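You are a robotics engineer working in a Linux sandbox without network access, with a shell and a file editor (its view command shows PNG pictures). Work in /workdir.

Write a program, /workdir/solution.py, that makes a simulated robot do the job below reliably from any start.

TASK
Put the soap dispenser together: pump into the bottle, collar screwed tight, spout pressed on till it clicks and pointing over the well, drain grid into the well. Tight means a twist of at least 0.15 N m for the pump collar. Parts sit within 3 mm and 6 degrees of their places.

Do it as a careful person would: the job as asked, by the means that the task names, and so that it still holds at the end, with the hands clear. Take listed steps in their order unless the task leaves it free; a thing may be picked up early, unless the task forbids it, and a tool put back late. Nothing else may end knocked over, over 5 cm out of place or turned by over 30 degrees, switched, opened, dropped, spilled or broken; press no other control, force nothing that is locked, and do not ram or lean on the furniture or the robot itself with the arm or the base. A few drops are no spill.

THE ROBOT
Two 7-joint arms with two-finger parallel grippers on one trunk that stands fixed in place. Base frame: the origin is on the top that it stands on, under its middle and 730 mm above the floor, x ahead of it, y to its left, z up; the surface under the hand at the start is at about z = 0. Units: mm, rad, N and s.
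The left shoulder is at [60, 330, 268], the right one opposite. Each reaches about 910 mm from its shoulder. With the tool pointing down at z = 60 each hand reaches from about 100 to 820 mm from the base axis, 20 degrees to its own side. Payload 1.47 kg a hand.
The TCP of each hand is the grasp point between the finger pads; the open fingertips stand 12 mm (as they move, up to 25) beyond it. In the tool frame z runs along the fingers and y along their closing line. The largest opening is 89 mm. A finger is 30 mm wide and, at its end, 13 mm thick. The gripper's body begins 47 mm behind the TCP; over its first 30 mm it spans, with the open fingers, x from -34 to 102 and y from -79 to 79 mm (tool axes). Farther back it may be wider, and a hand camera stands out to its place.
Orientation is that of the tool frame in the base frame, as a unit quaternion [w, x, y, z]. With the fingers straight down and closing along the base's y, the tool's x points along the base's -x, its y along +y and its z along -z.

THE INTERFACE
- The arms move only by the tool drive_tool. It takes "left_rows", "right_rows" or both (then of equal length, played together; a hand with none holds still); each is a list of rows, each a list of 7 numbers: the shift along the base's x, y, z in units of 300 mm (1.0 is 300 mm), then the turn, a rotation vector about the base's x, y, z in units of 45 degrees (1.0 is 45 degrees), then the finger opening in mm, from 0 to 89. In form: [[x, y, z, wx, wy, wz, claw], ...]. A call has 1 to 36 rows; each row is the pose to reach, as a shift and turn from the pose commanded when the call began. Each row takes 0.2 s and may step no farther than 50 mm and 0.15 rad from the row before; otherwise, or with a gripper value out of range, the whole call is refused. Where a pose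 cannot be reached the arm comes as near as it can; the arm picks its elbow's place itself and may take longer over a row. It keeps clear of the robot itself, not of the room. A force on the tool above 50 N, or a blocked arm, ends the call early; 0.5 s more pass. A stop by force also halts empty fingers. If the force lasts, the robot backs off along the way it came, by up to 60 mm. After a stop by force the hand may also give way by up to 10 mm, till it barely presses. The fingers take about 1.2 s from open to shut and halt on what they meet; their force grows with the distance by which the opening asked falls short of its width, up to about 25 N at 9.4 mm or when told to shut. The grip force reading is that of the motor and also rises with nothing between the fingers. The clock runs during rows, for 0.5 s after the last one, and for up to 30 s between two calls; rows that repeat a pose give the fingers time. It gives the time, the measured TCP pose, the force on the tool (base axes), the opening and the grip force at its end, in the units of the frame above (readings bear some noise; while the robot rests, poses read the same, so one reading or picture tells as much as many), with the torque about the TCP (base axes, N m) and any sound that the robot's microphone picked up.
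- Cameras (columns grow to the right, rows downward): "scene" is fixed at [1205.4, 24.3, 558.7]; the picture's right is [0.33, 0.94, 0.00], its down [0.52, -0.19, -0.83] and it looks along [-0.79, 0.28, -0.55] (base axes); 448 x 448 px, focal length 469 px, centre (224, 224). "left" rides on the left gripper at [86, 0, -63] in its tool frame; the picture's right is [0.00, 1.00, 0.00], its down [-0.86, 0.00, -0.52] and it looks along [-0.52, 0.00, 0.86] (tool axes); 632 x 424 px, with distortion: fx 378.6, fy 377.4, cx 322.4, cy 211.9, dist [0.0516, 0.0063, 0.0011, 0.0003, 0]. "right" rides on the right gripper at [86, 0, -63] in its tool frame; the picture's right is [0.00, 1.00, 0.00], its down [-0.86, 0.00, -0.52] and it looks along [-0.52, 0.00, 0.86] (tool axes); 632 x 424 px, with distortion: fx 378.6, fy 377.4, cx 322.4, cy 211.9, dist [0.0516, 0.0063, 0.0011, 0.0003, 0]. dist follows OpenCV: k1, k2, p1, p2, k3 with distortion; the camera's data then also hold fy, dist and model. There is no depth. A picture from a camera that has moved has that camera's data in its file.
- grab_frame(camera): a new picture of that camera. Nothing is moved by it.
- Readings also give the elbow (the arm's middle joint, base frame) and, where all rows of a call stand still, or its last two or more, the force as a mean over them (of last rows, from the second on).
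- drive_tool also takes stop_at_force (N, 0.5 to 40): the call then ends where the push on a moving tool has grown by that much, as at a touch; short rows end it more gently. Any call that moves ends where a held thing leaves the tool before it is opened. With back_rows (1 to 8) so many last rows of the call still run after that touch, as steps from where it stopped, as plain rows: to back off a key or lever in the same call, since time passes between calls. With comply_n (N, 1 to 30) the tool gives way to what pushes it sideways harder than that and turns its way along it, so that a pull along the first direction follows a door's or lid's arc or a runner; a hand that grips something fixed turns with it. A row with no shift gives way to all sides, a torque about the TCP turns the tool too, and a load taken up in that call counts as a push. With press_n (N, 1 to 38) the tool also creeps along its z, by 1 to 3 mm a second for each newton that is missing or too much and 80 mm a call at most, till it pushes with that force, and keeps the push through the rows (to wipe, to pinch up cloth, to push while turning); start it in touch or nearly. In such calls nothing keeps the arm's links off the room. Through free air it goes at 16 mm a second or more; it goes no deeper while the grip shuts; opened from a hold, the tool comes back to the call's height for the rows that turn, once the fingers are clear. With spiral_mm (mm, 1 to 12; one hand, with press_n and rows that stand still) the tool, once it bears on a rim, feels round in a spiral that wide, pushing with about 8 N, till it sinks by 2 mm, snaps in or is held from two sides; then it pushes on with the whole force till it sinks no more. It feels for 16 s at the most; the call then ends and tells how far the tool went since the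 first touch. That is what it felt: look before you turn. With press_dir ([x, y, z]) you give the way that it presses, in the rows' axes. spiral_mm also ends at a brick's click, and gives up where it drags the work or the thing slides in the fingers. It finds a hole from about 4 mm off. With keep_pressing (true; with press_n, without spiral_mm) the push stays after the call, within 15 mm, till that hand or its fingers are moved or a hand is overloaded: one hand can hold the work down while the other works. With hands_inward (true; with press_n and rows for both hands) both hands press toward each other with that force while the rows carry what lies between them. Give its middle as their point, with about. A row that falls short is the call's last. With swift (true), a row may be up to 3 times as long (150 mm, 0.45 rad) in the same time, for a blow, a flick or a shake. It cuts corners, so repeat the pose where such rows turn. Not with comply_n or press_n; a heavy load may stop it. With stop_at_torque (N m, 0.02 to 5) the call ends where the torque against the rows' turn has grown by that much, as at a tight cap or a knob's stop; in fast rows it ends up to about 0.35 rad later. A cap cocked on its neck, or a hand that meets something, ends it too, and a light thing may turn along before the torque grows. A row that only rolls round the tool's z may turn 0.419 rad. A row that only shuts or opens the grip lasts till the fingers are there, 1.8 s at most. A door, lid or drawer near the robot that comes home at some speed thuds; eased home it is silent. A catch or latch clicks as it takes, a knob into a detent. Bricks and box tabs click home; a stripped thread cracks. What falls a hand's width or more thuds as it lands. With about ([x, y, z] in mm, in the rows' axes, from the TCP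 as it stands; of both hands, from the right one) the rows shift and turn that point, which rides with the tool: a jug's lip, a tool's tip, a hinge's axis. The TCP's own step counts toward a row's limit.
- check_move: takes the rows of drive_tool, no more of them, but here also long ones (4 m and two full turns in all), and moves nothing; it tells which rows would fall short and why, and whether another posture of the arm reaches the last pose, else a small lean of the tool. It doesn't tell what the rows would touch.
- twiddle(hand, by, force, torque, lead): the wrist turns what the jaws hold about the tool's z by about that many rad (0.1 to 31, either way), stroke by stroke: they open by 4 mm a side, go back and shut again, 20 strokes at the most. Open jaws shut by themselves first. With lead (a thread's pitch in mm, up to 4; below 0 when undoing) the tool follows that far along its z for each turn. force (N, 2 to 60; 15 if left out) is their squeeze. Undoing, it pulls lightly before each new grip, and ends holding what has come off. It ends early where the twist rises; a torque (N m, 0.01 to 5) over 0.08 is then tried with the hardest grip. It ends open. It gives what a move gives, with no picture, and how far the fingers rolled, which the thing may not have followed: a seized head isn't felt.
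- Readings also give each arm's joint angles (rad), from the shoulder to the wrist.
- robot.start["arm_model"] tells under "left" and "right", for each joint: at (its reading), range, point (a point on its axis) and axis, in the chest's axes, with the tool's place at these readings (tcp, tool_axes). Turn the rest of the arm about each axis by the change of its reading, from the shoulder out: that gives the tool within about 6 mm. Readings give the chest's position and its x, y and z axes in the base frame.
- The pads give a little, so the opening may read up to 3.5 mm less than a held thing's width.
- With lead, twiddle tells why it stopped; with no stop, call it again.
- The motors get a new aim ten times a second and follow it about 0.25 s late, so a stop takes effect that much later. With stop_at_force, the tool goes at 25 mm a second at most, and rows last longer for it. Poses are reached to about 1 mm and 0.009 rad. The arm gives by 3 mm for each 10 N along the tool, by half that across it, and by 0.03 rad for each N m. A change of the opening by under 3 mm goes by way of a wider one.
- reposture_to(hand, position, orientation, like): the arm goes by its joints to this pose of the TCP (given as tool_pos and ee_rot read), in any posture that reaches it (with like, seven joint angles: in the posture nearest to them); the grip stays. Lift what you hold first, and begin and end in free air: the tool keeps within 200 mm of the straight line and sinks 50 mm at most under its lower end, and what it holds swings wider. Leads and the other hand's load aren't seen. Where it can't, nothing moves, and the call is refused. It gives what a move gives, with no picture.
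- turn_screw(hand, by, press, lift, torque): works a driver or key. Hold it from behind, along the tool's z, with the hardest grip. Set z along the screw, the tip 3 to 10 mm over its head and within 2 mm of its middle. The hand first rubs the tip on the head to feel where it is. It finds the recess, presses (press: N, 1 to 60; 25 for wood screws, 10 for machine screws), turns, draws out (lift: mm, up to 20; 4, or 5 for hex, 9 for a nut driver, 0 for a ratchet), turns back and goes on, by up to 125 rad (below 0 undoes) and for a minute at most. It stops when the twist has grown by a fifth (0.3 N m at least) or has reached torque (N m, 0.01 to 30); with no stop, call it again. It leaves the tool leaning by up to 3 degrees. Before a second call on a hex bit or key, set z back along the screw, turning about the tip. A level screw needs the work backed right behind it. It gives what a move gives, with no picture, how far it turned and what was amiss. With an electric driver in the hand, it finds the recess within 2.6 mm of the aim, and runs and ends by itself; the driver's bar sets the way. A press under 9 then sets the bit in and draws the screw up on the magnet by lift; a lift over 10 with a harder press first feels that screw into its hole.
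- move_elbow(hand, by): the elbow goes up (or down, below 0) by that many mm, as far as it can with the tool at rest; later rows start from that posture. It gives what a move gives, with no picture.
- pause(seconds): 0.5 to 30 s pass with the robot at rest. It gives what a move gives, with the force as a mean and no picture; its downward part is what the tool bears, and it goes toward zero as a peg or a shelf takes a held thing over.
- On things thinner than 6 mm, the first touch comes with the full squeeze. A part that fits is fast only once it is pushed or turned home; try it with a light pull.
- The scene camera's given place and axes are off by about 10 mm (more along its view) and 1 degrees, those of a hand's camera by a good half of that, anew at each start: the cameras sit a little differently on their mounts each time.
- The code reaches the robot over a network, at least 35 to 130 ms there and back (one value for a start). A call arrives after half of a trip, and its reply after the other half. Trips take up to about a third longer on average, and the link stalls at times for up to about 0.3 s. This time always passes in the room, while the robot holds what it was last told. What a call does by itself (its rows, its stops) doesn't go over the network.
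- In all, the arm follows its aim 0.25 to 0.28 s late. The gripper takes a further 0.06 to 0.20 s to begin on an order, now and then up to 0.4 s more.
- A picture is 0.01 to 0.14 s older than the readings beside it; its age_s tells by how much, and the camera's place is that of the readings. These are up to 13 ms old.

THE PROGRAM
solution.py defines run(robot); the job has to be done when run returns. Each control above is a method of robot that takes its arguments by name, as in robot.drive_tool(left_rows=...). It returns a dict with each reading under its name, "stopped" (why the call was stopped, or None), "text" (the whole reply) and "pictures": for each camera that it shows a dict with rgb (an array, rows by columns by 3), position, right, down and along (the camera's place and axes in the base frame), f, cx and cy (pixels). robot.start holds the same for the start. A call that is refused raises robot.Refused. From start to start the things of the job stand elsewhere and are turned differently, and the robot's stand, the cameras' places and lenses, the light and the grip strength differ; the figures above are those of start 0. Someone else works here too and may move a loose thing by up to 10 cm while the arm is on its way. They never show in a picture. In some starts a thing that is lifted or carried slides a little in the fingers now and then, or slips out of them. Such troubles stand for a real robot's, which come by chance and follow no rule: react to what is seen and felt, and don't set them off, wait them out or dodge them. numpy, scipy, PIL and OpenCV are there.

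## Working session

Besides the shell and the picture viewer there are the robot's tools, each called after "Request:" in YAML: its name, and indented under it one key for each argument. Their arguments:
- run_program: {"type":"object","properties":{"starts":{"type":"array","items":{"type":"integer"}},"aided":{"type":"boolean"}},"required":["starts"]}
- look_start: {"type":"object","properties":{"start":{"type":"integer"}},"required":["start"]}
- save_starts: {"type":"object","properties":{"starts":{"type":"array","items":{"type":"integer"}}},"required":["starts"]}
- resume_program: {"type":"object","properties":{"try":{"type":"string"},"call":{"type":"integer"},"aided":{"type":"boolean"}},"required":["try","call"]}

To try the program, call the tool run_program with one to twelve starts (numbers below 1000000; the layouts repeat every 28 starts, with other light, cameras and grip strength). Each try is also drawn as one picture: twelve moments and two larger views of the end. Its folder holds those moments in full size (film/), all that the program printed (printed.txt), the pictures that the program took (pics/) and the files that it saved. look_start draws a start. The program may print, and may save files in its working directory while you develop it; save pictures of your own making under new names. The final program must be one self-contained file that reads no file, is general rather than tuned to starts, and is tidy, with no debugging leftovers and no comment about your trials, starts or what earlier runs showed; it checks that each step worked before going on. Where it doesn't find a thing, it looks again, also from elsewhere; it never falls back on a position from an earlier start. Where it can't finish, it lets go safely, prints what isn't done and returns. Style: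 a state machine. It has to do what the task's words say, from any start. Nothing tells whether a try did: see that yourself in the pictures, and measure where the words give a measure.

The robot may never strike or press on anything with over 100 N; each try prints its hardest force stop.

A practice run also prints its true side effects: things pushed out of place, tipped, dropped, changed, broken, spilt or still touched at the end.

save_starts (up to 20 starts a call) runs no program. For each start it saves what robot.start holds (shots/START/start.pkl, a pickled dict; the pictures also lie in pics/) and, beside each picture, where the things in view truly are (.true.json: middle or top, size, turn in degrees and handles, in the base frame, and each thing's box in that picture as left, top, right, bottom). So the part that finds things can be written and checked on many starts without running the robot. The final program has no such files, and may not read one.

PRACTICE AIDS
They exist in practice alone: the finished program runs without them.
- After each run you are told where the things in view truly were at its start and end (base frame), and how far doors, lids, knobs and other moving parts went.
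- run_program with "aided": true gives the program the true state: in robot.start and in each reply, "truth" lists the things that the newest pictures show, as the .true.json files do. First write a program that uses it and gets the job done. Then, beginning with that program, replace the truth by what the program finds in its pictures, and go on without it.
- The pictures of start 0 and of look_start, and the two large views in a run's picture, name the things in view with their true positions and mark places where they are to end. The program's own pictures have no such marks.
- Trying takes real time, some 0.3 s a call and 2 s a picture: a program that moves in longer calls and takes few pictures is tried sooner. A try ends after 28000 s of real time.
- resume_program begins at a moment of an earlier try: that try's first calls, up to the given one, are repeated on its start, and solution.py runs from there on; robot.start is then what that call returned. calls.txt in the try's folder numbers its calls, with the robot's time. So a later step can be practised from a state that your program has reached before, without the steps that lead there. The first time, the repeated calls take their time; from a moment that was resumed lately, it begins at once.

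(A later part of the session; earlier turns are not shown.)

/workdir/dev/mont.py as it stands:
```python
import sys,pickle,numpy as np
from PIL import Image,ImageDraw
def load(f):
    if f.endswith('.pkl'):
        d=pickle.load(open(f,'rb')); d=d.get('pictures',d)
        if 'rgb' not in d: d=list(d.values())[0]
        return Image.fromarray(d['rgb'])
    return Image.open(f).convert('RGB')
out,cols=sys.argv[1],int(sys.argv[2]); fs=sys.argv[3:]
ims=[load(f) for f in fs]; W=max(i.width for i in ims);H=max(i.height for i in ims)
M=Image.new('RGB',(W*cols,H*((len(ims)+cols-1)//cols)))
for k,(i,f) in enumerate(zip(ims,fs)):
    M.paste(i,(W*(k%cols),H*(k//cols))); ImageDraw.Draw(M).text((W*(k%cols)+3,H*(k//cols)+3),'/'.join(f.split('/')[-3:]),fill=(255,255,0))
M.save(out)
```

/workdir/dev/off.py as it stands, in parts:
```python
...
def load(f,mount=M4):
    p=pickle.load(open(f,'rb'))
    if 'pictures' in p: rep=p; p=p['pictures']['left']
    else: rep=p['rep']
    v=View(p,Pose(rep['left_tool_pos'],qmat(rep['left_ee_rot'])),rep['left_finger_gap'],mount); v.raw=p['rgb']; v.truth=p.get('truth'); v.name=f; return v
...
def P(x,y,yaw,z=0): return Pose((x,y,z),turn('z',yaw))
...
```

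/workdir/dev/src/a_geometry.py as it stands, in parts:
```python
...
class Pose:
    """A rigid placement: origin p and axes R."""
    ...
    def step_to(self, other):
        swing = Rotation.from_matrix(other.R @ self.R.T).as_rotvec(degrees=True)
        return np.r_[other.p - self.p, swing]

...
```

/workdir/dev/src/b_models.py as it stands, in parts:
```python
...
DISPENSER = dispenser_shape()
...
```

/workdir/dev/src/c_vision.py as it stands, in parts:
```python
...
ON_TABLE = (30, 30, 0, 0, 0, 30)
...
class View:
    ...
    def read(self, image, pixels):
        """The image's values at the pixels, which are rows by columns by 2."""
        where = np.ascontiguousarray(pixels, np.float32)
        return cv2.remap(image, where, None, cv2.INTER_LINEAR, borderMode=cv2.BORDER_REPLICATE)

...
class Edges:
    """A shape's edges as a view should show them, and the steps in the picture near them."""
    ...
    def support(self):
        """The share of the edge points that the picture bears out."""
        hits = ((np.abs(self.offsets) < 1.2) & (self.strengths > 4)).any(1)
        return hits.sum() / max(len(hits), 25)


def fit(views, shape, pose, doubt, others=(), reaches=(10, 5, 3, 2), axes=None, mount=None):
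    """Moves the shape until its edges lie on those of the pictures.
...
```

Request:
run_program:
  starts: [0,1,2,3,5,6,7,22]
  aided: true

```text
start 0: the program ran to its end; ended at 45 s after 29 calls; force stops 0; side effects: none; picture: runs/013_start0/film.png
truly, at the start (base frame, mm): soap dispenser middle [609.0, 323.0, 53.0], turned 79.0 degrees; soap pump middle [632.0, 140.0, 73.0], turned 99.0 degrees; drain grid middle [739.0, 443.0, 17.0], turned 87.0 degrees; pump collar middle [737.0, 69.0, 9.0], turned 110.0 degrees; pump spout middle [726.0, 262.0, 12.0], turned 71.0 degrees; egg middle [418.0, 317.0, 26.0], turned 77.0 degrees; egg middle [418.0, 267.0, 26.0], turned 77.0 degrees; side plate middle [420.0, 300.0, 10.0], turned 90.0 degrees; tea towel middle [452.0, -20.0, 3.0]; pump holder middle [632.0, 140.0, 48.0], turned 99.0 degrees; mug middle [170.0, 220.0, 48.0], turned -130.0 degrees; measuring jug middle [200.0, -20.0, 73.0], turned -120.0 degrees
truly, at the end (base frame, mm): soap dispenser middle [609.0, 323.0, 53.0], turned 79.0 degrees; soap pump middle [632.0, 140.0, 73.0], turned 99.0 degrees; drain grid middle [739.0, 443.0, 17.0], turned 87.0 degrees; pump collar middle [737.0, 69.0, 9.0], turned 110.0 degrees; pump spout middle [726.0, 262.0, 12.0], turned 71.0 degrees; pump holder middle [632.0, 140.0, 48.0], turned 99.0 degrees; spray bottle trigger middle [502.0, -342.0, 225.0], turned to -0.0 degrees (shut 0.0, open 20.0); egg middle [418.0, 267.0, 26.0], turned 77.0 degrees; egg middle [418.0, 317.0, 26.0], turned 77.0 degrees; side plate middle [420.0, 300.0, 10.0], turned 90.0 degrees; spray bottle middle [470.0, -360.0, 135.0], turned -150.0 degrees; tea towel middle [452.0, -20.0, 3.0];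 kitchen scale middle [240.0, -280.0, 9.0], turned -90.0 degrees
truly, parts that move: spray bottle trigger turns from 0 (shut) to 20 (open) degrees: -0 at the start, -0 to -0 on the way, -0 at the end
o0 [630.3 389.7 311.1] [ 0.12 -0.3   0.25  0.   -0.1   0.  ] [-0.34 -0.04  0.22  2.06  0.13  0.58 -0.21]
None
o1 [629.1 101.2 310.6] [-1.08  1.2  -0.25  0.   -0.1   0.  ] [-0.04  0.13  0.5   1.85 -0.44  0.72  0.71]
None
c0 [608.  304.5 252.6] [-1.   -1.65 -1.51 -0.19  0.06 -0.17] [-0.37  0.27  0.36  1.66  0.18  1.23 -1.66]
None
c1 [603.2 254.7 209.2] [-0.08 -0.77 -2.24 -0.24 -0.08 -0.08] [-0.19  0.29  0.36  1.75 -0.11  1.12 -1.36]
None
c2 [561.4 371.6 222.4] [ 0.42  0.58  0.05 -0.1   0.03 -0.09] [-0.5  -0.06  0.23  2.28  0.94  0.79 -1.71]
None
c3 [640.5 293.2 212. ] [-0.86 -0.35  0.56 -0.    0.11  0.  ] [-0.2   0.41  0.33  1.57 -0.14  1.19  0.15]
None
c4 [557.6 323.4 227.9] [1.23 0.4  0.29 0.11 0.2  0.03] [-0.25 -0.21  0.28  2.53  0.15  0.21 -0.1 ]
None
c5 [562.1 275.6 222.1] [ 1.12  0.62 -0.25 -0.04  0.09  0.06] [-1.18 -0.41  1.4   2.32 -0.37  0.56  1.35]
None
c6 [604.6 330.8 209.9] [ 1.32 -0.83 -1.54  0.08  0.24  0.  ] [-2.25 -0.48  2.06  1.74  0.45  1.2   1.27]
None
c7 [610.1 339.8 255.6] [ 1.1  -0.05  1.49  0.03 -0.08 -0.01] [-2.13 -0.52  1.97  1.64  0.23  1.26  1.41]
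None
n0 [597.9 265.8 190.2] [-0.03 -0.27  0.2   0.16  0.    0.16] [-2.13 -0.48  2.09  1.79  0.45  1.14  1.39]
None
n1 [598.  266.4 189.9] [ 0.07  0.33 -0.1   0.11  0.    0.23] [-2.33 -0.37  2.36  1.8   0.29  1.09 -0.07]
None
n2 [598.6 265.6 190.1] [ 0.67 -0.47  0.1   0.16  0.   -0.16] [-2.49 -0.32  2.55  1.8   0.2   1.08 -1.59]

start 1: the program ran to its end; ended at 45 s after 29 calls; force stops 0; side effects: none; picture: runs/013_start1/film.png
truly, at the start (base frame, mm): soap dispenser middle [613.0, 336.0, 53.0], turned 98.0 degrees; soap pump middle [653.0, 99.0, 73.0], turned 83.0 degrees; drain grid middle [732.0, 372.0, 17.0], turned 88.0 degrees; pump collar middle [608.0, -42.0, 9.0], turned 76.0 degrees; pump spout middle [724.0, 179.0, 12.0], turned 86.0 degrees; egg middle [418.0, 317.0, 26.0], turned 77.0 degrees; tea towel middle [452.0, -20.0, 3.0]; egg middle [418.0, 267.0, 26.0], turned 77.0 degrees; side plate middle [420.0, 300.0, 10.0], turned 90.0 degrees; pump holder middle [653.0, 99.0, 48.0], turned 83.0 degrees; measuring jug middle [200.0, -20.0, 73.0], turned -120.0 degrees; spray bottle trigger middle [502.0, -342.0, 225.0], turned to -0.0 degrees (shut 0.0, open 20.0); spray bottle middle [470.0, -360.0, 135.0], turned -150.0 degrees
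truly, at the end (base frame, mm): soap dispenser middle [613.0, 336.0, 53.0], turned 98.0 degrees; soap pump middle [653.0, 99.0, 73.0], turned 83.0 degrees; drain grid middle [732.0, 372.0, 17.0], turned 88.0 degrees; pump collar middle [608.0, -42.0, 9.0], turned 76.0 degrees; pump spout middle [724.0, 179.0, 12.0], turned 86.0 degrees; spray bottle trigger middle [502.0, -342.0, 225.0], turned to -0.0 degrees (shut 0.0, open 20.0); pump holder middle [653.0, 99.0, 48.0], turned 83.0 degrees; egg middle [418.0, 267.0, 26.0], turned 77.0 degrees; egg middle [418.0, 317.0, 26.0], turned 77.0 degrees; side plate middle [420.0, 300.0, 10.0], turned 90.0 degrees; spray bottle middle [470.0, -360.0, 135.0], turned -150.0 degrees; tea towel middle [452.0, -20.0, 3.0]; kitchen scale middle [240.0, -280.0, 9.0], turned -90.0 degrees; measuring jug middle [200.0, -20.0, 73.0], turned -120.0 degrees
truly, parts that move: spray bottle trigger turns from 0 (shut) to 20 (open) degrees: -0 at the start, -0 to -0 on the way, -0 at the end
o0 [630.4 389.7 310.7] [ 0.22 -0.3  -0.15 -0.14  0.04  0.08] [-0.45 -0.04  0.33  2.06  0.14  0.59 -0.21]
None
o1 [630.5 100.  311.3] [ 0.32  0.    0.45 -0.14  0.04  0.08] [-0.13  0.14  0.6   1.84 -0.46  0.73  0.73]
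None
c0 [612.6 320.7 253.3] [-0.4   1.55 -0.81 -0.11  0.18  0.14] [-0.62  0.33  0.63  1.63  0.07  1.24 -1.61]
None
c1 [618.9 268.4 213.4] [ 1.72  0.19  1.96  0.16 -0.16  0.08] [-0.39  0.37  0.59  1.67 -0.23  1.16 -1.31]
None
c2 [564.3 384.8 222.4] [-0.68  0.78  0.05 -0.02 -0.16 -0.18] [-0.82 -0.04  0.51  2.25  0.94  0.81 -1.73]
None
c3 [656.  305.8 210.9] [ 0.74 -0.49 -0.54 -0.   -0.23  0.  ] [-0.38  0.5   0.55  1.5  -0.27  1.22  0.2 ]
None
c4 [560.4 335.9 228.1] [ 0.03 -0.1   0.49  0.07  0.09  0.14] [-0.49 -0.22  0.51  2.51  0.36  0.23 -0.28]
None
c5 [564.9 288.2 222.8] [-0.08  0.22  0.45  0.   -0.01  0.05] [-1.26 -0.63  1.44  2.34  0.06  0.5   1.01]
None
c6 [617.2 344.6 211.8] [0.02 0.23 0.36 0.24 0.08 0.  ] [-2.26 -0.59  1.98  1.67  0.56  1.26  1.18]
None
c7 [612.8 351.9 253.4] [-0.2  -0.95 -0.71 -0.05 -0.32 -0.04] [-2.1  -0.62  1.86  1.64  0.35  1.27  1.31]
None
n0 [620.6 277.5 191. ] [-0.47 -1.06  1.    0.   -0.16  0.16] [-2.16 -0.62  2.01  1.68  0.6   1.23  1.28]
None
n1 [620.8 278.8 190. ] [-0.27  0.24  0.    0.11 -0.   -0.  ] [-2.35 -0.47  2.29  1.7   0.39  1.15 -0.16]
None
n2 [621.3 278.9 189.7] [ 0.23  0.34 -0.3   0.08 -0.24  0.16] [-2.52 -0.41  2.52  1.71  0.26  1.11 -1.65]

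start 2: the program ran to its end; ended at 45 s after 29 calls; force stops 0; side effects: none; picture: runs/013_start2/film.png
truly, at the start (base frame, mm): soap dispenser middle [607.0, 307.0, 53.0], turned 86.0 degrees; soap pump middle [731.0, 81.0, 73.0], turned 81.0 degrees; drain grid middle [664.0, 497.0, 17.0], turned 78.0 degrees; pump collar middle [695.0, -17.0, 9.0], turned 102.0 degrees; pump spout middle [655.0, 144.0, 12.0], turned 78.0 degrees; tea towel middle [452.0, -20.0, 3.0]; egg middle [418.0, 267.0, 26.0], turned 77.0 degrees; egg middle [418.0, 317.0, 26.0], turned 77.0 degrees; side plate middle [420.0, 300.0, 10.0], turned 90.0 degrees; spray bottle trigger middle [502.0, -342.0, 225.0], turned to -0.0 degrees (shut 0.0, open 20.0); measuring jug middle [200.0, -20.0, 73.0], turned -120.0 degrees; mug middle [170.0, 220.0, 48.0], turned -130.0 degrees; pump holder middle [731.0, 81.0, 48.0], turned 81.0 degrees; spray bottle middle [470.0, -360.0, 135.0], turned -150.0 degrees; kitchen scale middle [240.0, -280.0, 9.0], turned -90.0 degrees
truly, at the end (base frame, mm): soap dispenser middle [607.0, 307.0, 53.0], turned 86.0 degrees; soap pump middle [731.0, 81.0, 73.0], turned 81.0 degrees; drain grid middle [664.0, 497.0, 17.0], turned 78.0 degrees; pump collar middle [695.0, -17.0, 9.0], turned 102.0 degrees; pump spout middle [655.0, 144.0, 12.0], turned 78.0 degrees; spray bottle trigger middle [502.0, -342.0, 225.0], turned to -0.0 degrees (shut 0.0, open 20.0); egg middle [418.0, 267.0, 26.0], turned 77.0 degrees; pump holder middle [731.0, 81.0, 48.0], turned 81.0 degrees; egg middle [418.0, 317.0, 26.0], turned 77.0 degrees; side plate middle [420.0, 300.0, 10.0], turned 90.0 degrees; spray bottle middle [470.0,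 -360.0, 135.0], turned -150.0 degrees; tea towel middle [452.0, -20.0, 3.0]; kitchen scale middle [240.0, -280.0, 9.0], turned -90.0 degrees; measuring jug middle [200.0, -20.0, 73.0], turned -120.0 degrees
truly, parts that move: spray bottle trigger turns from 0 (shut) to 20 (open) degrees: -0 at the start, -0 to -0 on the way, -0 at the end
o0 [630.5 390.  310.8] [ 0.32  0.   -0.05 -0.11  0.04 -0.03] [-0.15 -0.04  0.03  2.06  0.12  0.59 -0.2 ]
None
o1 [629.5 101.2 311.4] [-0.68  1.2   0.55 -0.11  0.04 -0.03] [ 0.13  0.12  0.32  1.85 -0.4   0.72  0.68]
None
c0 [608.4 290.3 255.9] [ 1.4   0.15  1.79 -0.03 -0.1  -0.15] [-0.36  0.27  0.38  1.66  0.17  1.23 -1.63]
None
c1 [606.9 238.3 212.9] [ 1.99 -0.69  1.46 -0.   -0.   -0.  ] [-0.16  0.31  0.38  1.71 -0.13  1.14 -1.32]
None
c2 [558.7 354.5 223.5] [-0.28 -0.52  1.15  0.2  -0.09  0.02] [-0.48 -0.09  0.24  2.31  0.96  0.76 -1.69]
None
c3 [642.6 276.6 212.9] [-0.39 -0.47  1.46  0.11 -0.11  0.  ] [-0.2   0.42  0.36  1.56 -0.16  1.19  0.19]
None
c4 [555.1 306.7 227.2] [ 0.73 -0.3  -0.41 -0.04 -0.02 -0.25] [-0.25 -0.22  0.31  2.54  0.11  0.2  -0.03]
None
c5 [560.3 258.  222.8] [ 1.32 -0.98  0.45 -0.04  0.02 -0.23] [-1.17 -0.41  1.42  2.3  -0.37  0.59  1.37]
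None
c6 [605.9 315.5 212.7] [ 0.99  0.35  1.26  0.16  0.   -0.16] [-2.21 -0.48  2.06  1.73  0.45  1.2   1.29]
None
c7 [606.2 323.9 253.7] [-0.8   0.05 -0.41  0.03 -0.22 -0.19] [-2.08 -0.52  1.96  1.66  0.23  1.26  1.43]
None
n0 [603.1 247.5 193.1] [ 0.15 -1.64  3.1   0.16  0.    0.  ] [-2.12 -0.5   2.1   1.75  0.47  1.16  1.41]
None
n1 [603.2 249.5 190.2] [ 0.25  0.36  0.2  -0.11  0.    0.  ] [-2.33 -0.39  2.37  1.77  0.3   1.11 -0.06]
None
n2 [601.6 249.9 189.6] [-1.35  0.76 -0.4   0.   -0.16 -0.  ] [-2.48 -0.34  2.56  1.78  0.21  1.08 -1.57]

start 3: the program ran to its end; ended at 44 s after 29 calls; force stops 0; side effects: none; picture: runs/013_start3/film.png
truly, at the start (base frame, mm): soap dispenser middle [623.0, 348.0, 53.0], turned 88.0 degrees; soap pump middle [606.0, 73.0, 73.0], turned 87.0 degrees; drain grid middle [734.0, 332.0, 17.0], turned 82.0 degrees; pump collar middle [759.0, 77.0, 9.0], turned 103.0 degrees; pump spout middle [645.0, 182.0, 12.0], turned 72.0 degrees; egg middle [418.0, 317.0, 26.0], turned 77.0 degrees; egg middle [418.0, 267.0, 26.0], turned 77.0 degrees; side plate middle [420.0, 300.0, 10.0], turned 90.0 degrees; tea towel middle [452.0, -20.0, 3.0]; pump holder middle [606.0, 73.0, 48.0], turned 87.0 degrees; spray bottle trigger middle [502.0, -342.0, 225.0], turned to -0.0 degrees (shut 0.0, open 20.0); measuring jug middle [200.0, -20.0, 73.0], turned -120.0 degrees; mug middle [170.0, 220.0, 48.0], turned -130.0 degrees; spray bottle middle [470.0, -360.0, 135.0], turned -150.0 degrees; kitchen scale middle [240.0, -280.0, 9.0], turned -90.0 degrees
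truly, at the end (base frame, mm): soap dispenser middle [623.0, 348.0, 53.0], turned 88.0 degrees; soap pump middle [606.0, 73.0, 73.0], turned 87.0 degrees; drain grid middle [734.0, 332.0, 17.0], turned 82.0 degrees; pump collar middle [759.0, 77.0, 9.0], turned 103.0 degrees; pump spout middle [645.0, 182.0, 12.0], turned 72.0 degrees; spray bottle trigger middle [502.0, -342.0, 225.0], turned to -0.0 degrees (shut 0.0, open 20.0); pump holder middle [606.0, 73.0, 48.0], turned 87.0 degrees; egg middle [418.0, 267.0, 26.0], turned 77.0 degrees; egg middle [418.0, 317.0, 26.0], turned 77.0 degrees; side plate middle [420.0, 300.0, 10.0], turned 90.0 degrees; spray bottle middle [470.0, -360.0, 135.0], turned -150.0 degrees; tea towel middle [452.0, -20.0, 3.0]; kitchen scale middle [240.0, -280.0, 9.0], turned -90.0 degrees; measuring jug middle [200.0, -20.0, 73.0], turned -120.0 degrees
truly, parts that move: spray bottle trigger turns from 0 (shut) to 20 (open) degrees: -0 at the start, -0 to -0 on the way, -0 at the end
o0 [630.1 390.1 310.4] [-0.08  0.1  -0.45  0.08  0.15  0.14] [-0.35 -0.04  0.23  2.06  0.12  0.59 -0.2 ]
None
o1 [632.   99.2 313.5] [ 1.82 -0.8   2.65  0.11  0.15  0.03] [-0.03  0.14  0.5   1.83 -0.45  0.74  0.71]
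None
c0 [624.1 331.6 252.5] [ 1.1   0.45 -1.61 -0.11  0.16 -0.02] [-0.42  0.34  0.38  1.57  0.14  1.27 -1.68]
None
c1 [621.1 279.4 211. ] [-0.85 -0.54 -0.44  0.08 -0.08  0.08] [-0.22  0.34  0.36  1.67 -0.13  1.15 -1.39]
None
c2 [573.7 396.2 221.9] [-1.28  0.18 -0.45 -0.08 -0.02 -0.23] [-0.59  0.    0.27  2.21  0.92  0.81 -1.73]
None
c3 [659.5 318.4 210.5] [-0.53  0.38 -0.94  0.11  0.11  0.11] [-0.19  0.47  0.27  1.48 -0.13  1.21  0.1 ]
None
c4 [568.1 347.8 226.5] [-2.27 -0.2  -1.11 -0.03  0.09  0.11] [-0.26 -0.17  0.24  2.49  0.22  0.21 -0.21]
None
c5 [576.1 301.1 222. ] [ 1.12  1.12 -0.35  0.   -0.01  0.05] [-1.19 -0.18  1.37  2.27 -0.73  0.62  1.54]
None
c6 [621.8 356.8 211.6] [-0.15  0.7   0.16 -0.    0.16 -0.16] [-2.41 -0.5   2.18  1.66  0.43  1.22  1.24]
None
c7 [623.3 364.5 254. ] [ 0.3  -0.35 -0.11  0.03 -0.24 -0.03] [-2.25 -0.53  2.05  1.59  0.22  1.25  1.37]
None
n0 [621.1 289.4 191.2] [ 0.12 -0.64  1.2   0.16  0.    0.  ] [-2.29 -0.52  2.19  1.69  0.45  1.17  1.35]
None
n1 [620.7 290.2 190. ] [-0.28  0.16  0.    0.23  0.11  0.11] [-2.49 -0.42  2.46  1.71  0.29  1.12 -0.12]
None
n2 [621.7 290.4 190.4] [ 0.72  0.36  0.4   0.   -0.   -0.  ] [-2.53 -0.41  2.51  1.7   0.26  1.12 -1.68]

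start 5: the program ran to its end; ended at 46 s after 29 calls; force stops 0; side effects: none; picture: runs/013_start5/film.png
truly, at the start (base frame, mm): soap dispenser middle [627.0, 269.0, 53.0], turned 90.0 degrees; soap pump middle [697.0, 91.0, 73.0], turned 112.0 degrees; drain grid middle [656.0, 495.0, 17.0], turned 80.0 degrees; pump collar middle [618.0, -23.0, 9.0], turned 126.0 degrees; pump spout middle [711.0, 189.0, 12.0], turned 104.0 degrees; egg middle [418.0, 317.0, 26.0], turned 77.0 degrees; tea towel middle [452.0, -20.0, 3.0]; pump holder middle [697.0, 91.0, 48.0], turned 112.0 degrees; egg middle [418.0, 267.0, 26.0], turned 77.0 degrees; side plate middle [420.0, 300.0, 10.0], turned 90.0 degrees; measuring jug middle [200.0, -20.0, 73.0], turned -120.0 degrees; mug middle [170.0, 220.0, 48.0], turned -130.0 degrees
truly, at the end (base frame, mm): soap dispenser middle [627.0, 269.0, 53.0], turned 90.0 degrees; soap pump middle [697.0, 91.0, 73.0], turned 112.0 degrees; drain grid middle [656.0, 495.0, 17.0], turned 80.0 degrees; pump collar middle [618.0, -23.0, 9.0], turned 126.0 degrees; pump spout middle [711.0, 189.0, 12.0], turned 104.0 degrees; pump holder middle [697.0, 91.0, 48.0], turned 112.0 degrees; spray bottle trigger middle [502.0, -342.0, 225.0], turned to -0.0 degrees (shut 0.0, open 20.0); egg middle [418.0, 267.0, 26.0], turned 77.0 degrees; egg middle [418.0, 317.0, 26.0], turned 77.0 degrees; side plate middle [420.0, 300.0, 10.0], turned 90.0 degrees; spray bottle middle [470.0, -360.0, 135.0], turned -150.0 degrees; tea towel middle [452.0, -20.0, 3.0]; kitchen scale middle [240.0, -280.0, 9.0], turned -90.0 degrees; measuring jug middle [200.0, -20.0, 73.0], turned -120.0 degrees
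truly, parts that move: spray bottle trigger turns from 0 (shut) to 20 (open) degrees: -0 at the start, -0 to -0 on the way, -0 at the end
o0 [630.  390.1 310.7] [-0.18  0.1  -0.15 -0.11  0.15 -0.03] [-0.36 -0.04  0.24  2.06  0.13  0.59 -0.21]
None
o1 [630.8 100.  310.4] [ 0.62  0.   -0.45 -0.11  0.15 -0.03] [-0.05  0.14  0.52  1.84 -0.45  0.73  0.71]
None
c0 [626.2 252.3 253.8] [-0.8   0.15 -0.31 -0.11 -0.16  0.02] [-0.48  0.37  0.63  1.59  0.05  1.22 -1.48]
None
c1 [628.3 202.7 211.6] [ 1.3   1.78  0.16 -0.   -0.16 -0.16] [-0.23  0.45  0.57  1.57 -0.25  1.2  -1.19]
None
c2 [579.2 317.  221.8] [ 0.22 -0.02 -0.55 -0.18 -0.05  0.03] [-0.68 -0.05  0.55  2.27  0.98  0.69 -1.63]
None
c3 [664.4 239.8 212.2] [-0.68  0.8   0.76  0.11 -0.11 -0.11] [-0.21  0.54  0.48  1.41 -0.26  1.25  0.3 ]
None
c4 [574.  268.7 227.4] [-0.37 -0.3  -0.21  0.03 -0.02 -0.11] [-0.36 -0.15  0.49  2.46 -0.05  0.21  0.19]
None
c5 [578.2 221.3 222.2] [-0.78  0.32 -0.15  0.1  -0.04 -0.21] [-0.79  0.21  1.28  2.11 -1.08  1.04  1.87]
None
c6 [626.6 277.9 212.2] [-0.4   0.82  0.76 -0.16 -0.16  0.  ] [-0.77  0.62  1.13  1.61 -0.58  1.28  2.03]
None
c7 [628.1 286.1 253.7] [ 1.1   0.25 -0.41 -0.13  0.06  0.17] [-0.58  0.58  1.04  1.47 -0.73  1.51  2.09]
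None
n0 [627.9 210.3 190.4] [ 0.9  -0.7   0.4  -0.08 -0.08  0.16] [-0.62  0.68  1.1   1.59 -0.63  1.26  2.17]
None
n1 [627.4 210.8 190.2] [ 0.4  -0.2   0.2   0.   -0.11 -0.  ] [-0.71  0.87  1.33  1.57 -0.85  1.39  0.71]
None
n2 [627.6 210.7 190.1] [ 0.6  -0.3   0.1   0.08  0.08  0.16] [-0.73  1.05  1.52  1.55 -1.05  1.54 -0.77]

start 6: the program ran to its end; ended at 46 s after 29 calls; force stops 0; side effects: none; picture: runs/013_start6/film.png
truly, at the start (base frame, mm): soap dispenser middle [626.0, 284.0, 53.0], turned 90.0 degrees; soap pump middle [657.0, 88.0, 73.0], turned 99.0 degrees; drain grid middle [743.0, 345.0, 17.0], turned 95.0 degrees; pump collar middle [729.0, 80.0, 9.0], turned 76.0 degrees; pump spout middle [743.0, 188.0, 12.0], turned 97.0 degrees; egg middle [418.0, 317.0, 26.0], turned 77.0 degrees; side plate middle [420.0, 300.0, 10.0], turned 90.0 degrees; egg middle [418.0, 267.0, 26.0], turned 77.0 degrees; measuring jug middle [200.0, -20.0, 73.0], turned -120.0 degrees; tea towel middle [452.0, -20.0, 3.0]; spray bottle middle [470.0, -360.0, 135.0], turned -150.0 degrees; pump holder middle [657.0, 88.0, 48.0], turned 99.0 degrees; mug middle [170.0, 220.0, 48.0], turned -130.0 degrees; kitchen scale middle [240.0, -280.0, 9.0], turned -90.0 degrees
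truly, at the end (base frame, mm): soap dispenser middle [626.0, 284.0, 53.0], turned 90.0 degrees; soap pump middle [657.0, 88.0, 73.0], turned 99.0 degrees; drain grid middle [743.0, 345.0, 17.0], turned 95.0 degrees; pump collar middle [729.0, 80.0, 9.0], turned 76.0 degrees; pump spout middle [743.0, 188.0, 12.0], turned 97.0 degrees; pump holder middle [657.0, 88.0, 48.0], turned 99.0 degrees; spray bottle trigger middle [502.0, -341.0, 225.0], turned to -0.0 degrees (shut 0.0, open 20.0); egg middle [418.0, 267.0, 26.0], turned 77.0 degrees; egg middle [418.0, 317.0, 26.0], turned 77.0 degrees; side plate middle [420.0, 300.0, 10.0], turned 90.0 degrees; spray bottle middle [470.0, -360.0, 135.0], turned -150.0 degrees; tea towel middle [452.0, -20.0, 3.0]; kitchen scale middle [240.0, -280.0, 9.0], turned -90.0 degrees; measuring jug middle [200.0, -20.0, 73.0], turned -120.0 degrees
truly, parts that move: spray bottle trigger turns from 0 (shut) to 20 (open) degrees: -0 at the start, -0 to -0 on the way, -0 at the end
o0 [630.2 389.7 310.8] [ 0.02 -0.3  -0.05  0.    0.04  0.  ] [-0.46 -0.04  0.33  2.06  0.14  0.59 -0.21]
None
o1 [633.4 102.2 311.5] [3.22 2.2  0.65 0.11 0.04 0.03] [-0.13  0.15  0.6   1.83 -0.47  0.74  0.72]
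None
c0 [625.6 267.6 253.6] [-0.4   0.45 -0.51 -0.19 -0.1  -0.15] [-0.58  0.39  0.72  1.59  0.01  1.22 -1.48]
None
c1 [626.1 213.9 211.4] [ 0.1  -2.02 -0.04 -0.08 -0.24  0.16] [-0.32  0.45  0.65  1.59 -0.28  1.19 -1.19]
None
c2 [577.7 333.1 222.5] [-0.28  1.08  0.15  0.18 -0.32  0.19] [-0.82 -0.05  0.64  2.27  0.98  0.72 -1.66]
None
c3 [664.5 254.  211.6] [ 0.42  0.    0.16 -0.    0.11 -0.11] [-0.3   0.56  0.59  1.41 -0.32  1.26  0.31]
None
c4 [572.3 284.2 228.6] [-1.07  0.2   0.99  0.14  0.09 -0.07] [-0.49 -0.18  0.6   2.47  0.11  0.22  0.03]
None
c5 [578.1 235.9 222.8] [ 0.12 -0.08  0.45 -0.16  0.2  -0.1 ] [-1.32 -0.51  1.58  2.21 -0.2   0.61  1.27]
None
c6 [625.5 291.8 212.7] [-0.5  -0.28  1.26 -0.   -0.16  0.08] [-2.24 -0.57  2.07  1.63  0.52  1.25  1.31]
None
c7 [625.1 300.  255.9] [-0.9  -0.85  1.79 -0.21 -0.18  0.14] [-2.13 -0.61  1.98  1.54  0.3   1.32  1.43]
None
n0 [624.6 225.2 190.3] [-1.4  -0.8   0.3  -0.16  0.    0.  ] [-2.17 -0.6   2.13  1.63  0.54  1.22  1.41]
None
n1 [626.4 226.2 190.4] [ 0.4   0.2   0.4  -0.    0.11  0.  ] [-2.36 -0.49  2.4   1.63  0.35  1.16 -0.04]
None
n2 [625.9 226.9 189.2] [-0.1   0.9  -0.8   0.   -0.16  0.16] [-2.48 -0.44  2.57  1.65  0.26  1.13 -1.56]

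start 7: the program ran to its end; ended at 46 s after 29 calls; force stops 0; side effects: none; picture: runs/013_start7/film.png
truly, at the start (base frame, mm): soap dispenser middle [591.0, 283.0, 53.0], turned 94.0 degrees; soap pump middle [652.0, 91.0, 73.0], turned 109.0 degrees; drain grid middle [655.0, 480.0, 17.0], turned 133.0 degrees; pump collar middle [752.0, 81.0, 9.0], turned 127.0 degrees; pump spout middle [751.0, 169.0, 12.0], turned 86.0 degrees; egg middle [418.0, 317.0, 26.0], turned 77.0 degrees; measuring jug middle [200.0, -20.0, 73.0], turned -120.0 degrees; tea towel middle [452.0, -20.0, 3.0]; side plate middle [420.0, 300.0, 10.0], turned 90.0 degrees; egg middle [418.0, 267.0, 26.0], turned 77.0 degrees; pump holder middle [652.0, 91.0, 48.0], turned 109.0 degrees; spray bottle middle [470.0, -360.0, 135.0], turned -150.0 degrees; kitchen scale middle [240.0, -280.0, 9.0], turned -90.0 degrees; mug middle [170.0, 220.0, 48.0], turned -130.0 degrees
truly, at the end (base frame, mm): soap dispenser middle [591.0, 283.0, 53.0], turned 94.0 degrees; soap pump middle [652.0, 91.0, 73.0], turned 109.0 degrees; drain grid middle [655.0, 480.0, 17.0], turned 133.0 degrees; pump collar middle [752.0, 81.0, 9.0], turned 127.0 degrees; pump spout middle [751.0, 169.0, 12.0], turned 86.0 degrees; pump holder middle [652.0, 91.0, 48.0], turned 109.0 degrees; spray bottle trigger middle [502.0, -341.0, 225.0], turned to -0.0 degrees (shut 0.0, open 20.0); egg middle [418.0, 267.0, 26.0], turned 77.0 degrees; egg middle [418.0, 317.0, 26.0], turned 77.0 degrees; side plate middle [420.0, 300.0, 10.0], turned 90.0 degrees; spray bottle middle [470.0, -360.0, 135.0], turned -150.0 degrees; tea towel middle [452.0, -20.0, 3.0]; kitchen scale middle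 [240.0, -280.0, 9.0], turned -90.0 degrees; measuring jug middle [200.0, -20.0, 73.0], turned -120.0 degrees
truly, parts that move: spray bottle trigger turns from 0 (shut) to 20 (open) degrees: -0 at the start, -0 to -0 on the way, -0 at the end
o0 [629.9 390.1 310.5] [-0.28  0.1  -0.35 -0.06 -0.1   0.22] [-0.39 -0.05  0.27  2.07  0.13  0.58 -0.21]
None
o1 [629.2  99.4 311.9] [-0.98 -0.6   1.05 -0.06 -0.1   0.22] [-0.08  0.13  0.55  1.85 -0.46  0.73  0.73]
None
c0 [589.9 265.9 253.8] [-1.1  -0.25 -0.31  0.29  0.08 -0.01] [-0.45  0.21  0.51  1.76  0.16  1.19 -1.58]
None
c1 [595.2 213.  212.1] [ 2.11 -1.99  0.66 -0.   -0.16 -0.  ] [-0.28  0.31  0.57  1.74 -0.18  1.14 -1.23]
None
c2 [544.3 332.9 222.1] [ 1.32  1.88 -0.25  0.24 -0.11 -0.08] [-0.6  -0.15  0.4   2.37  1.01  0.75 -1.7 ]
None
c3 [629.8 251.2 211.5] [-1.37 -1.87  0.06  0.11 -0.11 -0.11] [-0.34  0.42  0.59  1.61 -0.25  1.18  0.3 ]
None
c4 [538.6 283.  228.3] [ 0.23  0.    0.69  0.14 -0.02 -0.07] [-0.42 -0.3   0.56  2.58  0.28  0.23 -0.08]
None
c5 [542.9 233.8 221.7] [-0.08 -1.18 -0.65  0.11 -0.08 -0.16] [-1.14 -0.7   1.43  2.33  0.11  0.6   1.07]
None
c6 [591.4 291.  211.6] [-1.69 -0.15  0.16 -0.16  0.   -0.16] [-2.03 -0.54  1.88  1.78  0.55  1.23  1.26]
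None
c7 [591.2 298.9 254.5] [ 0.2  -0.95  0.39 -0.06  0.17 -0.06] [-1.91 -0.63  1.76  1.69  0.37  1.31  1.37]
None
n0 [597.2 223.4 192.6] [ 2.15 -1.74  2.6   0.    0.16  0.  ] [-1.98 -0.61  1.94  1.74  0.6   1.22  1.37]
None
n1 [595.5 225.7 190. ] [0.45 0.56 0.   0.11 0.   0.11] [-2.14 -0.44  2.2   1.78  0.39  1.12 -0.07]
None
n2 [595.3 224.6 189.3] [ 0.25 -0.54 -0.7   0.24  0.08 -0.08] [-2.35 -0.35  2.46  1.78  0.24  1.09 -1.54]

start 22: the program ran to its end; ended at 42 s after 28 calls; force stops 0; side effects: none; picture: runs/013_start22/film.png
truly, at the start (base frame, mm): soap dispenser middle [602.0, 319.0, 53.0], turned 91.0 degrees; soap pump middle [609.0, 100.0, 73.0], turned 88.0 degrees; drain grid middle [647.0, 507.0, 17.0], turned 91.0 degrees; pump collar middle [762.0, 74.0, 9.0], turned 76.0 degrees; pump spout middle [717.0, 324.0, 12.0], turned 62.0 degrees; spray bottle trigger middle [502.0, -342.0, 225.0], turned to -0.0 degrees (shut 0.0, open 20.0); spray bottle middle [470.0, -360.0, 135.0], turned -150.0 degrees; egg middle [418.0, 317.0, 26.0], turned 77.0 degrees; egg middle [418.0, 267.0, 26.0], turned 77.0 degrees; side plate middle [420.0, 300.0, 10.0], turned 90.0 degrees; kitchen scale middle [240.0, -280.0, 9.0], turned -90.0 degrees
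truly, at the end (base frame, mm): soap dispenser middle [602.0, 319.0, 53.0], turned 91.0 degrees; soap pump middle [609.0, 100.0, 73.0], turned 88.0 degrees; drain grid middle [647.0, 507.0, 17.0], turned 91.0 degrees; pump collar middle [762.0, 74.0, 9.0], turned 76.0 degrees; pump spout middle [717.0, 324.0, 12.0], turned 62.0 degrees; spray bottle trigger middle [502.0, -342.0, 225.0], turned to -0.0 degrees (shut 0.0, open 20.0); pump holder middle [609.0, 100.0, 48.0], turned 88.0 degrees; spray bottle middle [470.0, -360.0, 135.0], turned -150.0 degrees; egg middle [418.0, 267.0, 26.0], turned 77.0 degrees; egg middle [418.0, 317.0, 26.0], turned 77.0 degrees; side plate middle [420.0, 300.0, 10.0], turned 90.0 degrees; tea towel middle [452.0, -20.0, 3.0]; kitchen scale middle [240.0, -280.0, 9.0], turned -90.0 degrees
truly, parts that move: spray bottle trigger turns from 0 (shut) to 20 (open) degrees: -0 at the start, -0 to -0 on the way, -0 at the end
o0 [630.1 390.1 311.3] [-0.08  0.1   0.45  0.11  0.04  0.03] [-0.44 -0.04  0.32  2.06  0.13  0.59 -0.21]
None
o1 [630.8 100.7 310. ] [ 0.62  0.7  -0.85  0.22  0.04  0.06] [-0.12  0.14  0.59  1.84 -0.47  0.73  0.73]
None
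c0 [602.2 301.8 253.9] [ 0.2  -0.35 -0.21 -0.03 -0.1  -0.15] [-0.58  0.28  0.6   1.7   0.11  1.22 -1.61]
None
c1 [602.1 251.8 211.7] [-0.42  0.88  0.26  0.16  0.    0.08] [-0.36  0.32  0.58  1.74 -0.19  1.14 -1.29]
None
c2 [554.8 366.6 221.7] [ 0.82 -0.42 -0.65 -0.06  0.06  0.19] [-0.72 -0.09  0.45  2.31  0.98  0.79 -1.72]
None
c3 [640.5 289.2 212. ] [-0.1   0.2   0.56 -0.23  0.11  0.  ] [-0.4   0.45  0.59  1.57 -0.26  1.2   0.23]
None
c4 [549.7 319.4 228.3] [ 0.33  0.4   0.69  0.07  0.09 -0.22] [-0.45 -0.26  0.51  2.54  0.36  0.23 -0.25]
None
c5 [553.7 270.3 222.5] [-0.28 -0.68  0.15  0.04  0.01 -0.05] [-1.2  -0.69  1.42  2.35  0.14  0.54  0.98]
None
c6 [601.7 327.7 211.7] [-0.82  0.62  0.26 -0.    0.   -0.16] [-2.14 -0.57  1.91  1.74  0.56  1.25  1.19]
None
c7 [601.9 336.4 254. ] [-0.1   0.55 -0.11  0.11  0.02 -0.16] [-2.   -0.65  1.77  1.67  0.39  1.29  1.3 ]
None
n0 [601.2 262.1 189.1] [-1.81  1.09 -0.9   0.   -0.16 -0.08] [-2.04 -0.61  1.93  1.76  0.61  1.2   1.29]
None
n1 [602.6 261.8 189.8] [-0.41  0.79 -0.2   0.11  0.11 -0.11] [-2.24 -0.43  2.23  1.77  0.38  1.12 -0.13]
None
n2 [602.9 261.9 189.7] [-0.11  0.89 -0.3   0.16  0.    0.16] [-2.42 -0.36  2.45  1.78  0.25  1.09 -1.62]
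```

```bash
cd /workdir; cat > dev/t4.py <<'EOF'
exec(open('dev/off.py').read())
names=['o0','o1']+['c%d'%k for k in range(8)]+['n0','n1','n2']
out={}
for s in (0,1,2,3,5,6,7,22):
    vs=[load(f'runs/013_start{s}/{n}.pkl',Pose()) for n in names]
    T={t['name']:t for v in vs for t in v.truth}; d=T['soap dispenser']; D=P(*d['centre'][:2],d['yaw'])
    t=time.time()
    p,m=fit(vs,DISPENSER,D,ON_TABLE,reaches=(20,14,10,6,4,3,2,2),mount=Pose())
    print(s,'%.1fs'%(time.time()-t),D.step_to(p)[[0,1,5]],'mount',Pose().step_to(m),np.array([Edges(v,DISPENSER,p,(),2).support() for v in vs]))
    out[s]=(p,m)
    E=[]
    for v in vs:
        q,_=fit([v],DISPENSER,p,ON_TABLE,reaches=(3,2,2)); E.append((q@[-58,0,0]-p@[-58,0,0])[:2])
    print('   per view',np.array(E).T[0],'\n           ',np.array(E).T[1])
pickle.dump({s:(p.p,p.R,m.p,m.R) for s,(p,m) in out.items()},open('dev/cal13.pkl','wb'))
EOF
python dev/t4.py; python dev/mont.py dev/a.png 4 runs/013_start{0,1,2,3,5,6,7,22}/o{0,1}.pkl
```

```text
0 1.7s [ 0.   -0.2   0.09] mount [-1.93 -3.36 -4.56  0.56  0.38 -0.34] [1.   0.83 0.96 0.89 0.99 0.76 0.91 0.97 0.93 0.91 0.92 0.73 0.88]
   per view [-0.06  0.14 -0.   -0.19  0.09 -0.15  0.14  0.05  0.09  0.04 -0.1  -0.48  0.05] 
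            [ 0.22  0.53 -0.19 -0.26  0.03  0.07  0.23  0.13 -0.19  0.13  0.05 -0.14 -0.26]
1 1.8s [-0.23 -0.35  0.36] mount [ 0.52 -1.62 -3.91 -0.4  -0.3   0.91] [0.99 0.96 0.98 0.94 1.   0.86 1.   0.99 0.96 0.99 0.99 0.88 0.86]
   per view [ 0.06  0.17 -0.03 -0.03  0.27 -0.17 -0.02 -0.05 -0.03  0.08 -0.04 -0.01 -0.07] 
            [-0.07  0.44  0.08  0.13 -0.02 -0.09 -0.06  0.09 -0.23 -0.01  0.2  -0.13  0.18]
2 1.3s [-0.13 -0.41  0.33] mount [ -5.18   0.51 -10.21   0.45   0.12   0.13] [0.98 0.87 0.93 0.77 1.   0.72 0.94 0.99 0.83 0.81 0.86 0.71 0.76]
   per view [ 0.21  0.16 -0.07  0.05 -0.1  -0.31  0.15  0.11 -0.04 -0.18 -0.05  0.    0.16] 
            [ 0.25  0.75  0.26 -0.07 -0.17  0.12 -0.12  0.2   0.09 -0.03 -0.05 -0.14  0.07]
3 1.9s [ 0.21 -0.03 -0.36] mount [ 2.81  1.34  8.34  0.41 -0.32  0.5 ] [0.96 0.92 0.86 0.81 0.98 0.71 0.92 0.98 0.81 0.85 0.85 0.73 0.84]
   per view [ 0.01  0.06 -0.02 -0.03  0.08 -0.25  0.4  -0.06 -0.04  0.18 -0.02 -0.14 -0.05] 
            [ 0.1   0.5   0.01  0.29  0.13  0.02  0.01  0.04 -0.23  0.06 -0.04 -0.22 -0.21]
5 1.9s [ 0.4  -0.31  0.03] mount [ -4.6    1.31 -10.1    0.4    0.06   0.2 ] [0.97 0.94 0.91 0.88 0.99 0.83 0.98 1.   0.85 0.96 0.91 0.73 0.89]
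   per view [-0.06 -0.17 -0.22  0.01  0.42  0.07  0.09  0.1   0.03 -0.31  0.13 -0.52  0.02] 
            [-0.06  0.49 -0.04  0.15 -0.39 -0.21 -0.11  0.06  0.23  0.03 -0.1   0.08  0.21]
6 1.6s [ 0.27  0.02 -0.21] mount [ 0.39  0.64  0.91  0.47  0.09 -0.62] [1.   0.92 0.91 0.88 1.   0.8  0.97 0.98 0.82 0.88 0.94 0.76 0.87]
   per view [ 0.08  0.02  0.1  -0.12  0.16 -0.09  0.14 -0.06  0.   -0.04  0.   -0.45  0.  ] 
            [-0.06  0.12 -0.17  0.05  0.12 -0.14 -0.02  0.25  0.2   0.    0.01 -0.14  0.19]
7 1.5s [ 0.98 -0.12  0.22] mount [-7.36 -0.16 -8.26 -0.09 -0.11 -0.5 ] [0.9  0.69 0.84 0.78 0.98 0.7  0.93 0.99 0.92 0.81 0.96 0.68 0.8 ]
   per view [-0.41 -0.29 -0.   -0.15  0.28 -0.26  0.02  0.12 -0.27  0.08  0.09 -0.33 -0.02] 
            [-0.32  0.88  0.22  0.24 -0.1  -0.04  0.04  0.04 -0.19 -0.38  0.14  0.06 -0.08]
22 1.3s [ 0.18  0.91 -0.2 ] mount [ 3.78 -3.79 -6.28 -0.06 -0.24  0.12] [0.97 0.79 0.77 0.83 1.   0.68 0.98 0.97 0.78 0.95 0.92 0.79 0.86]
   per view [-0.23  0.05  0.12 -0.06  0.22 -0.47  0.16  0.09 -0.27  0.03  0.01 -0.28 -0.03] 
            [ 0.    0.67  0.16  0.23 -0.14 -0.01 -0.29  0.1   0.09 -0.09  0.02  0.09 -0.2 ]
```

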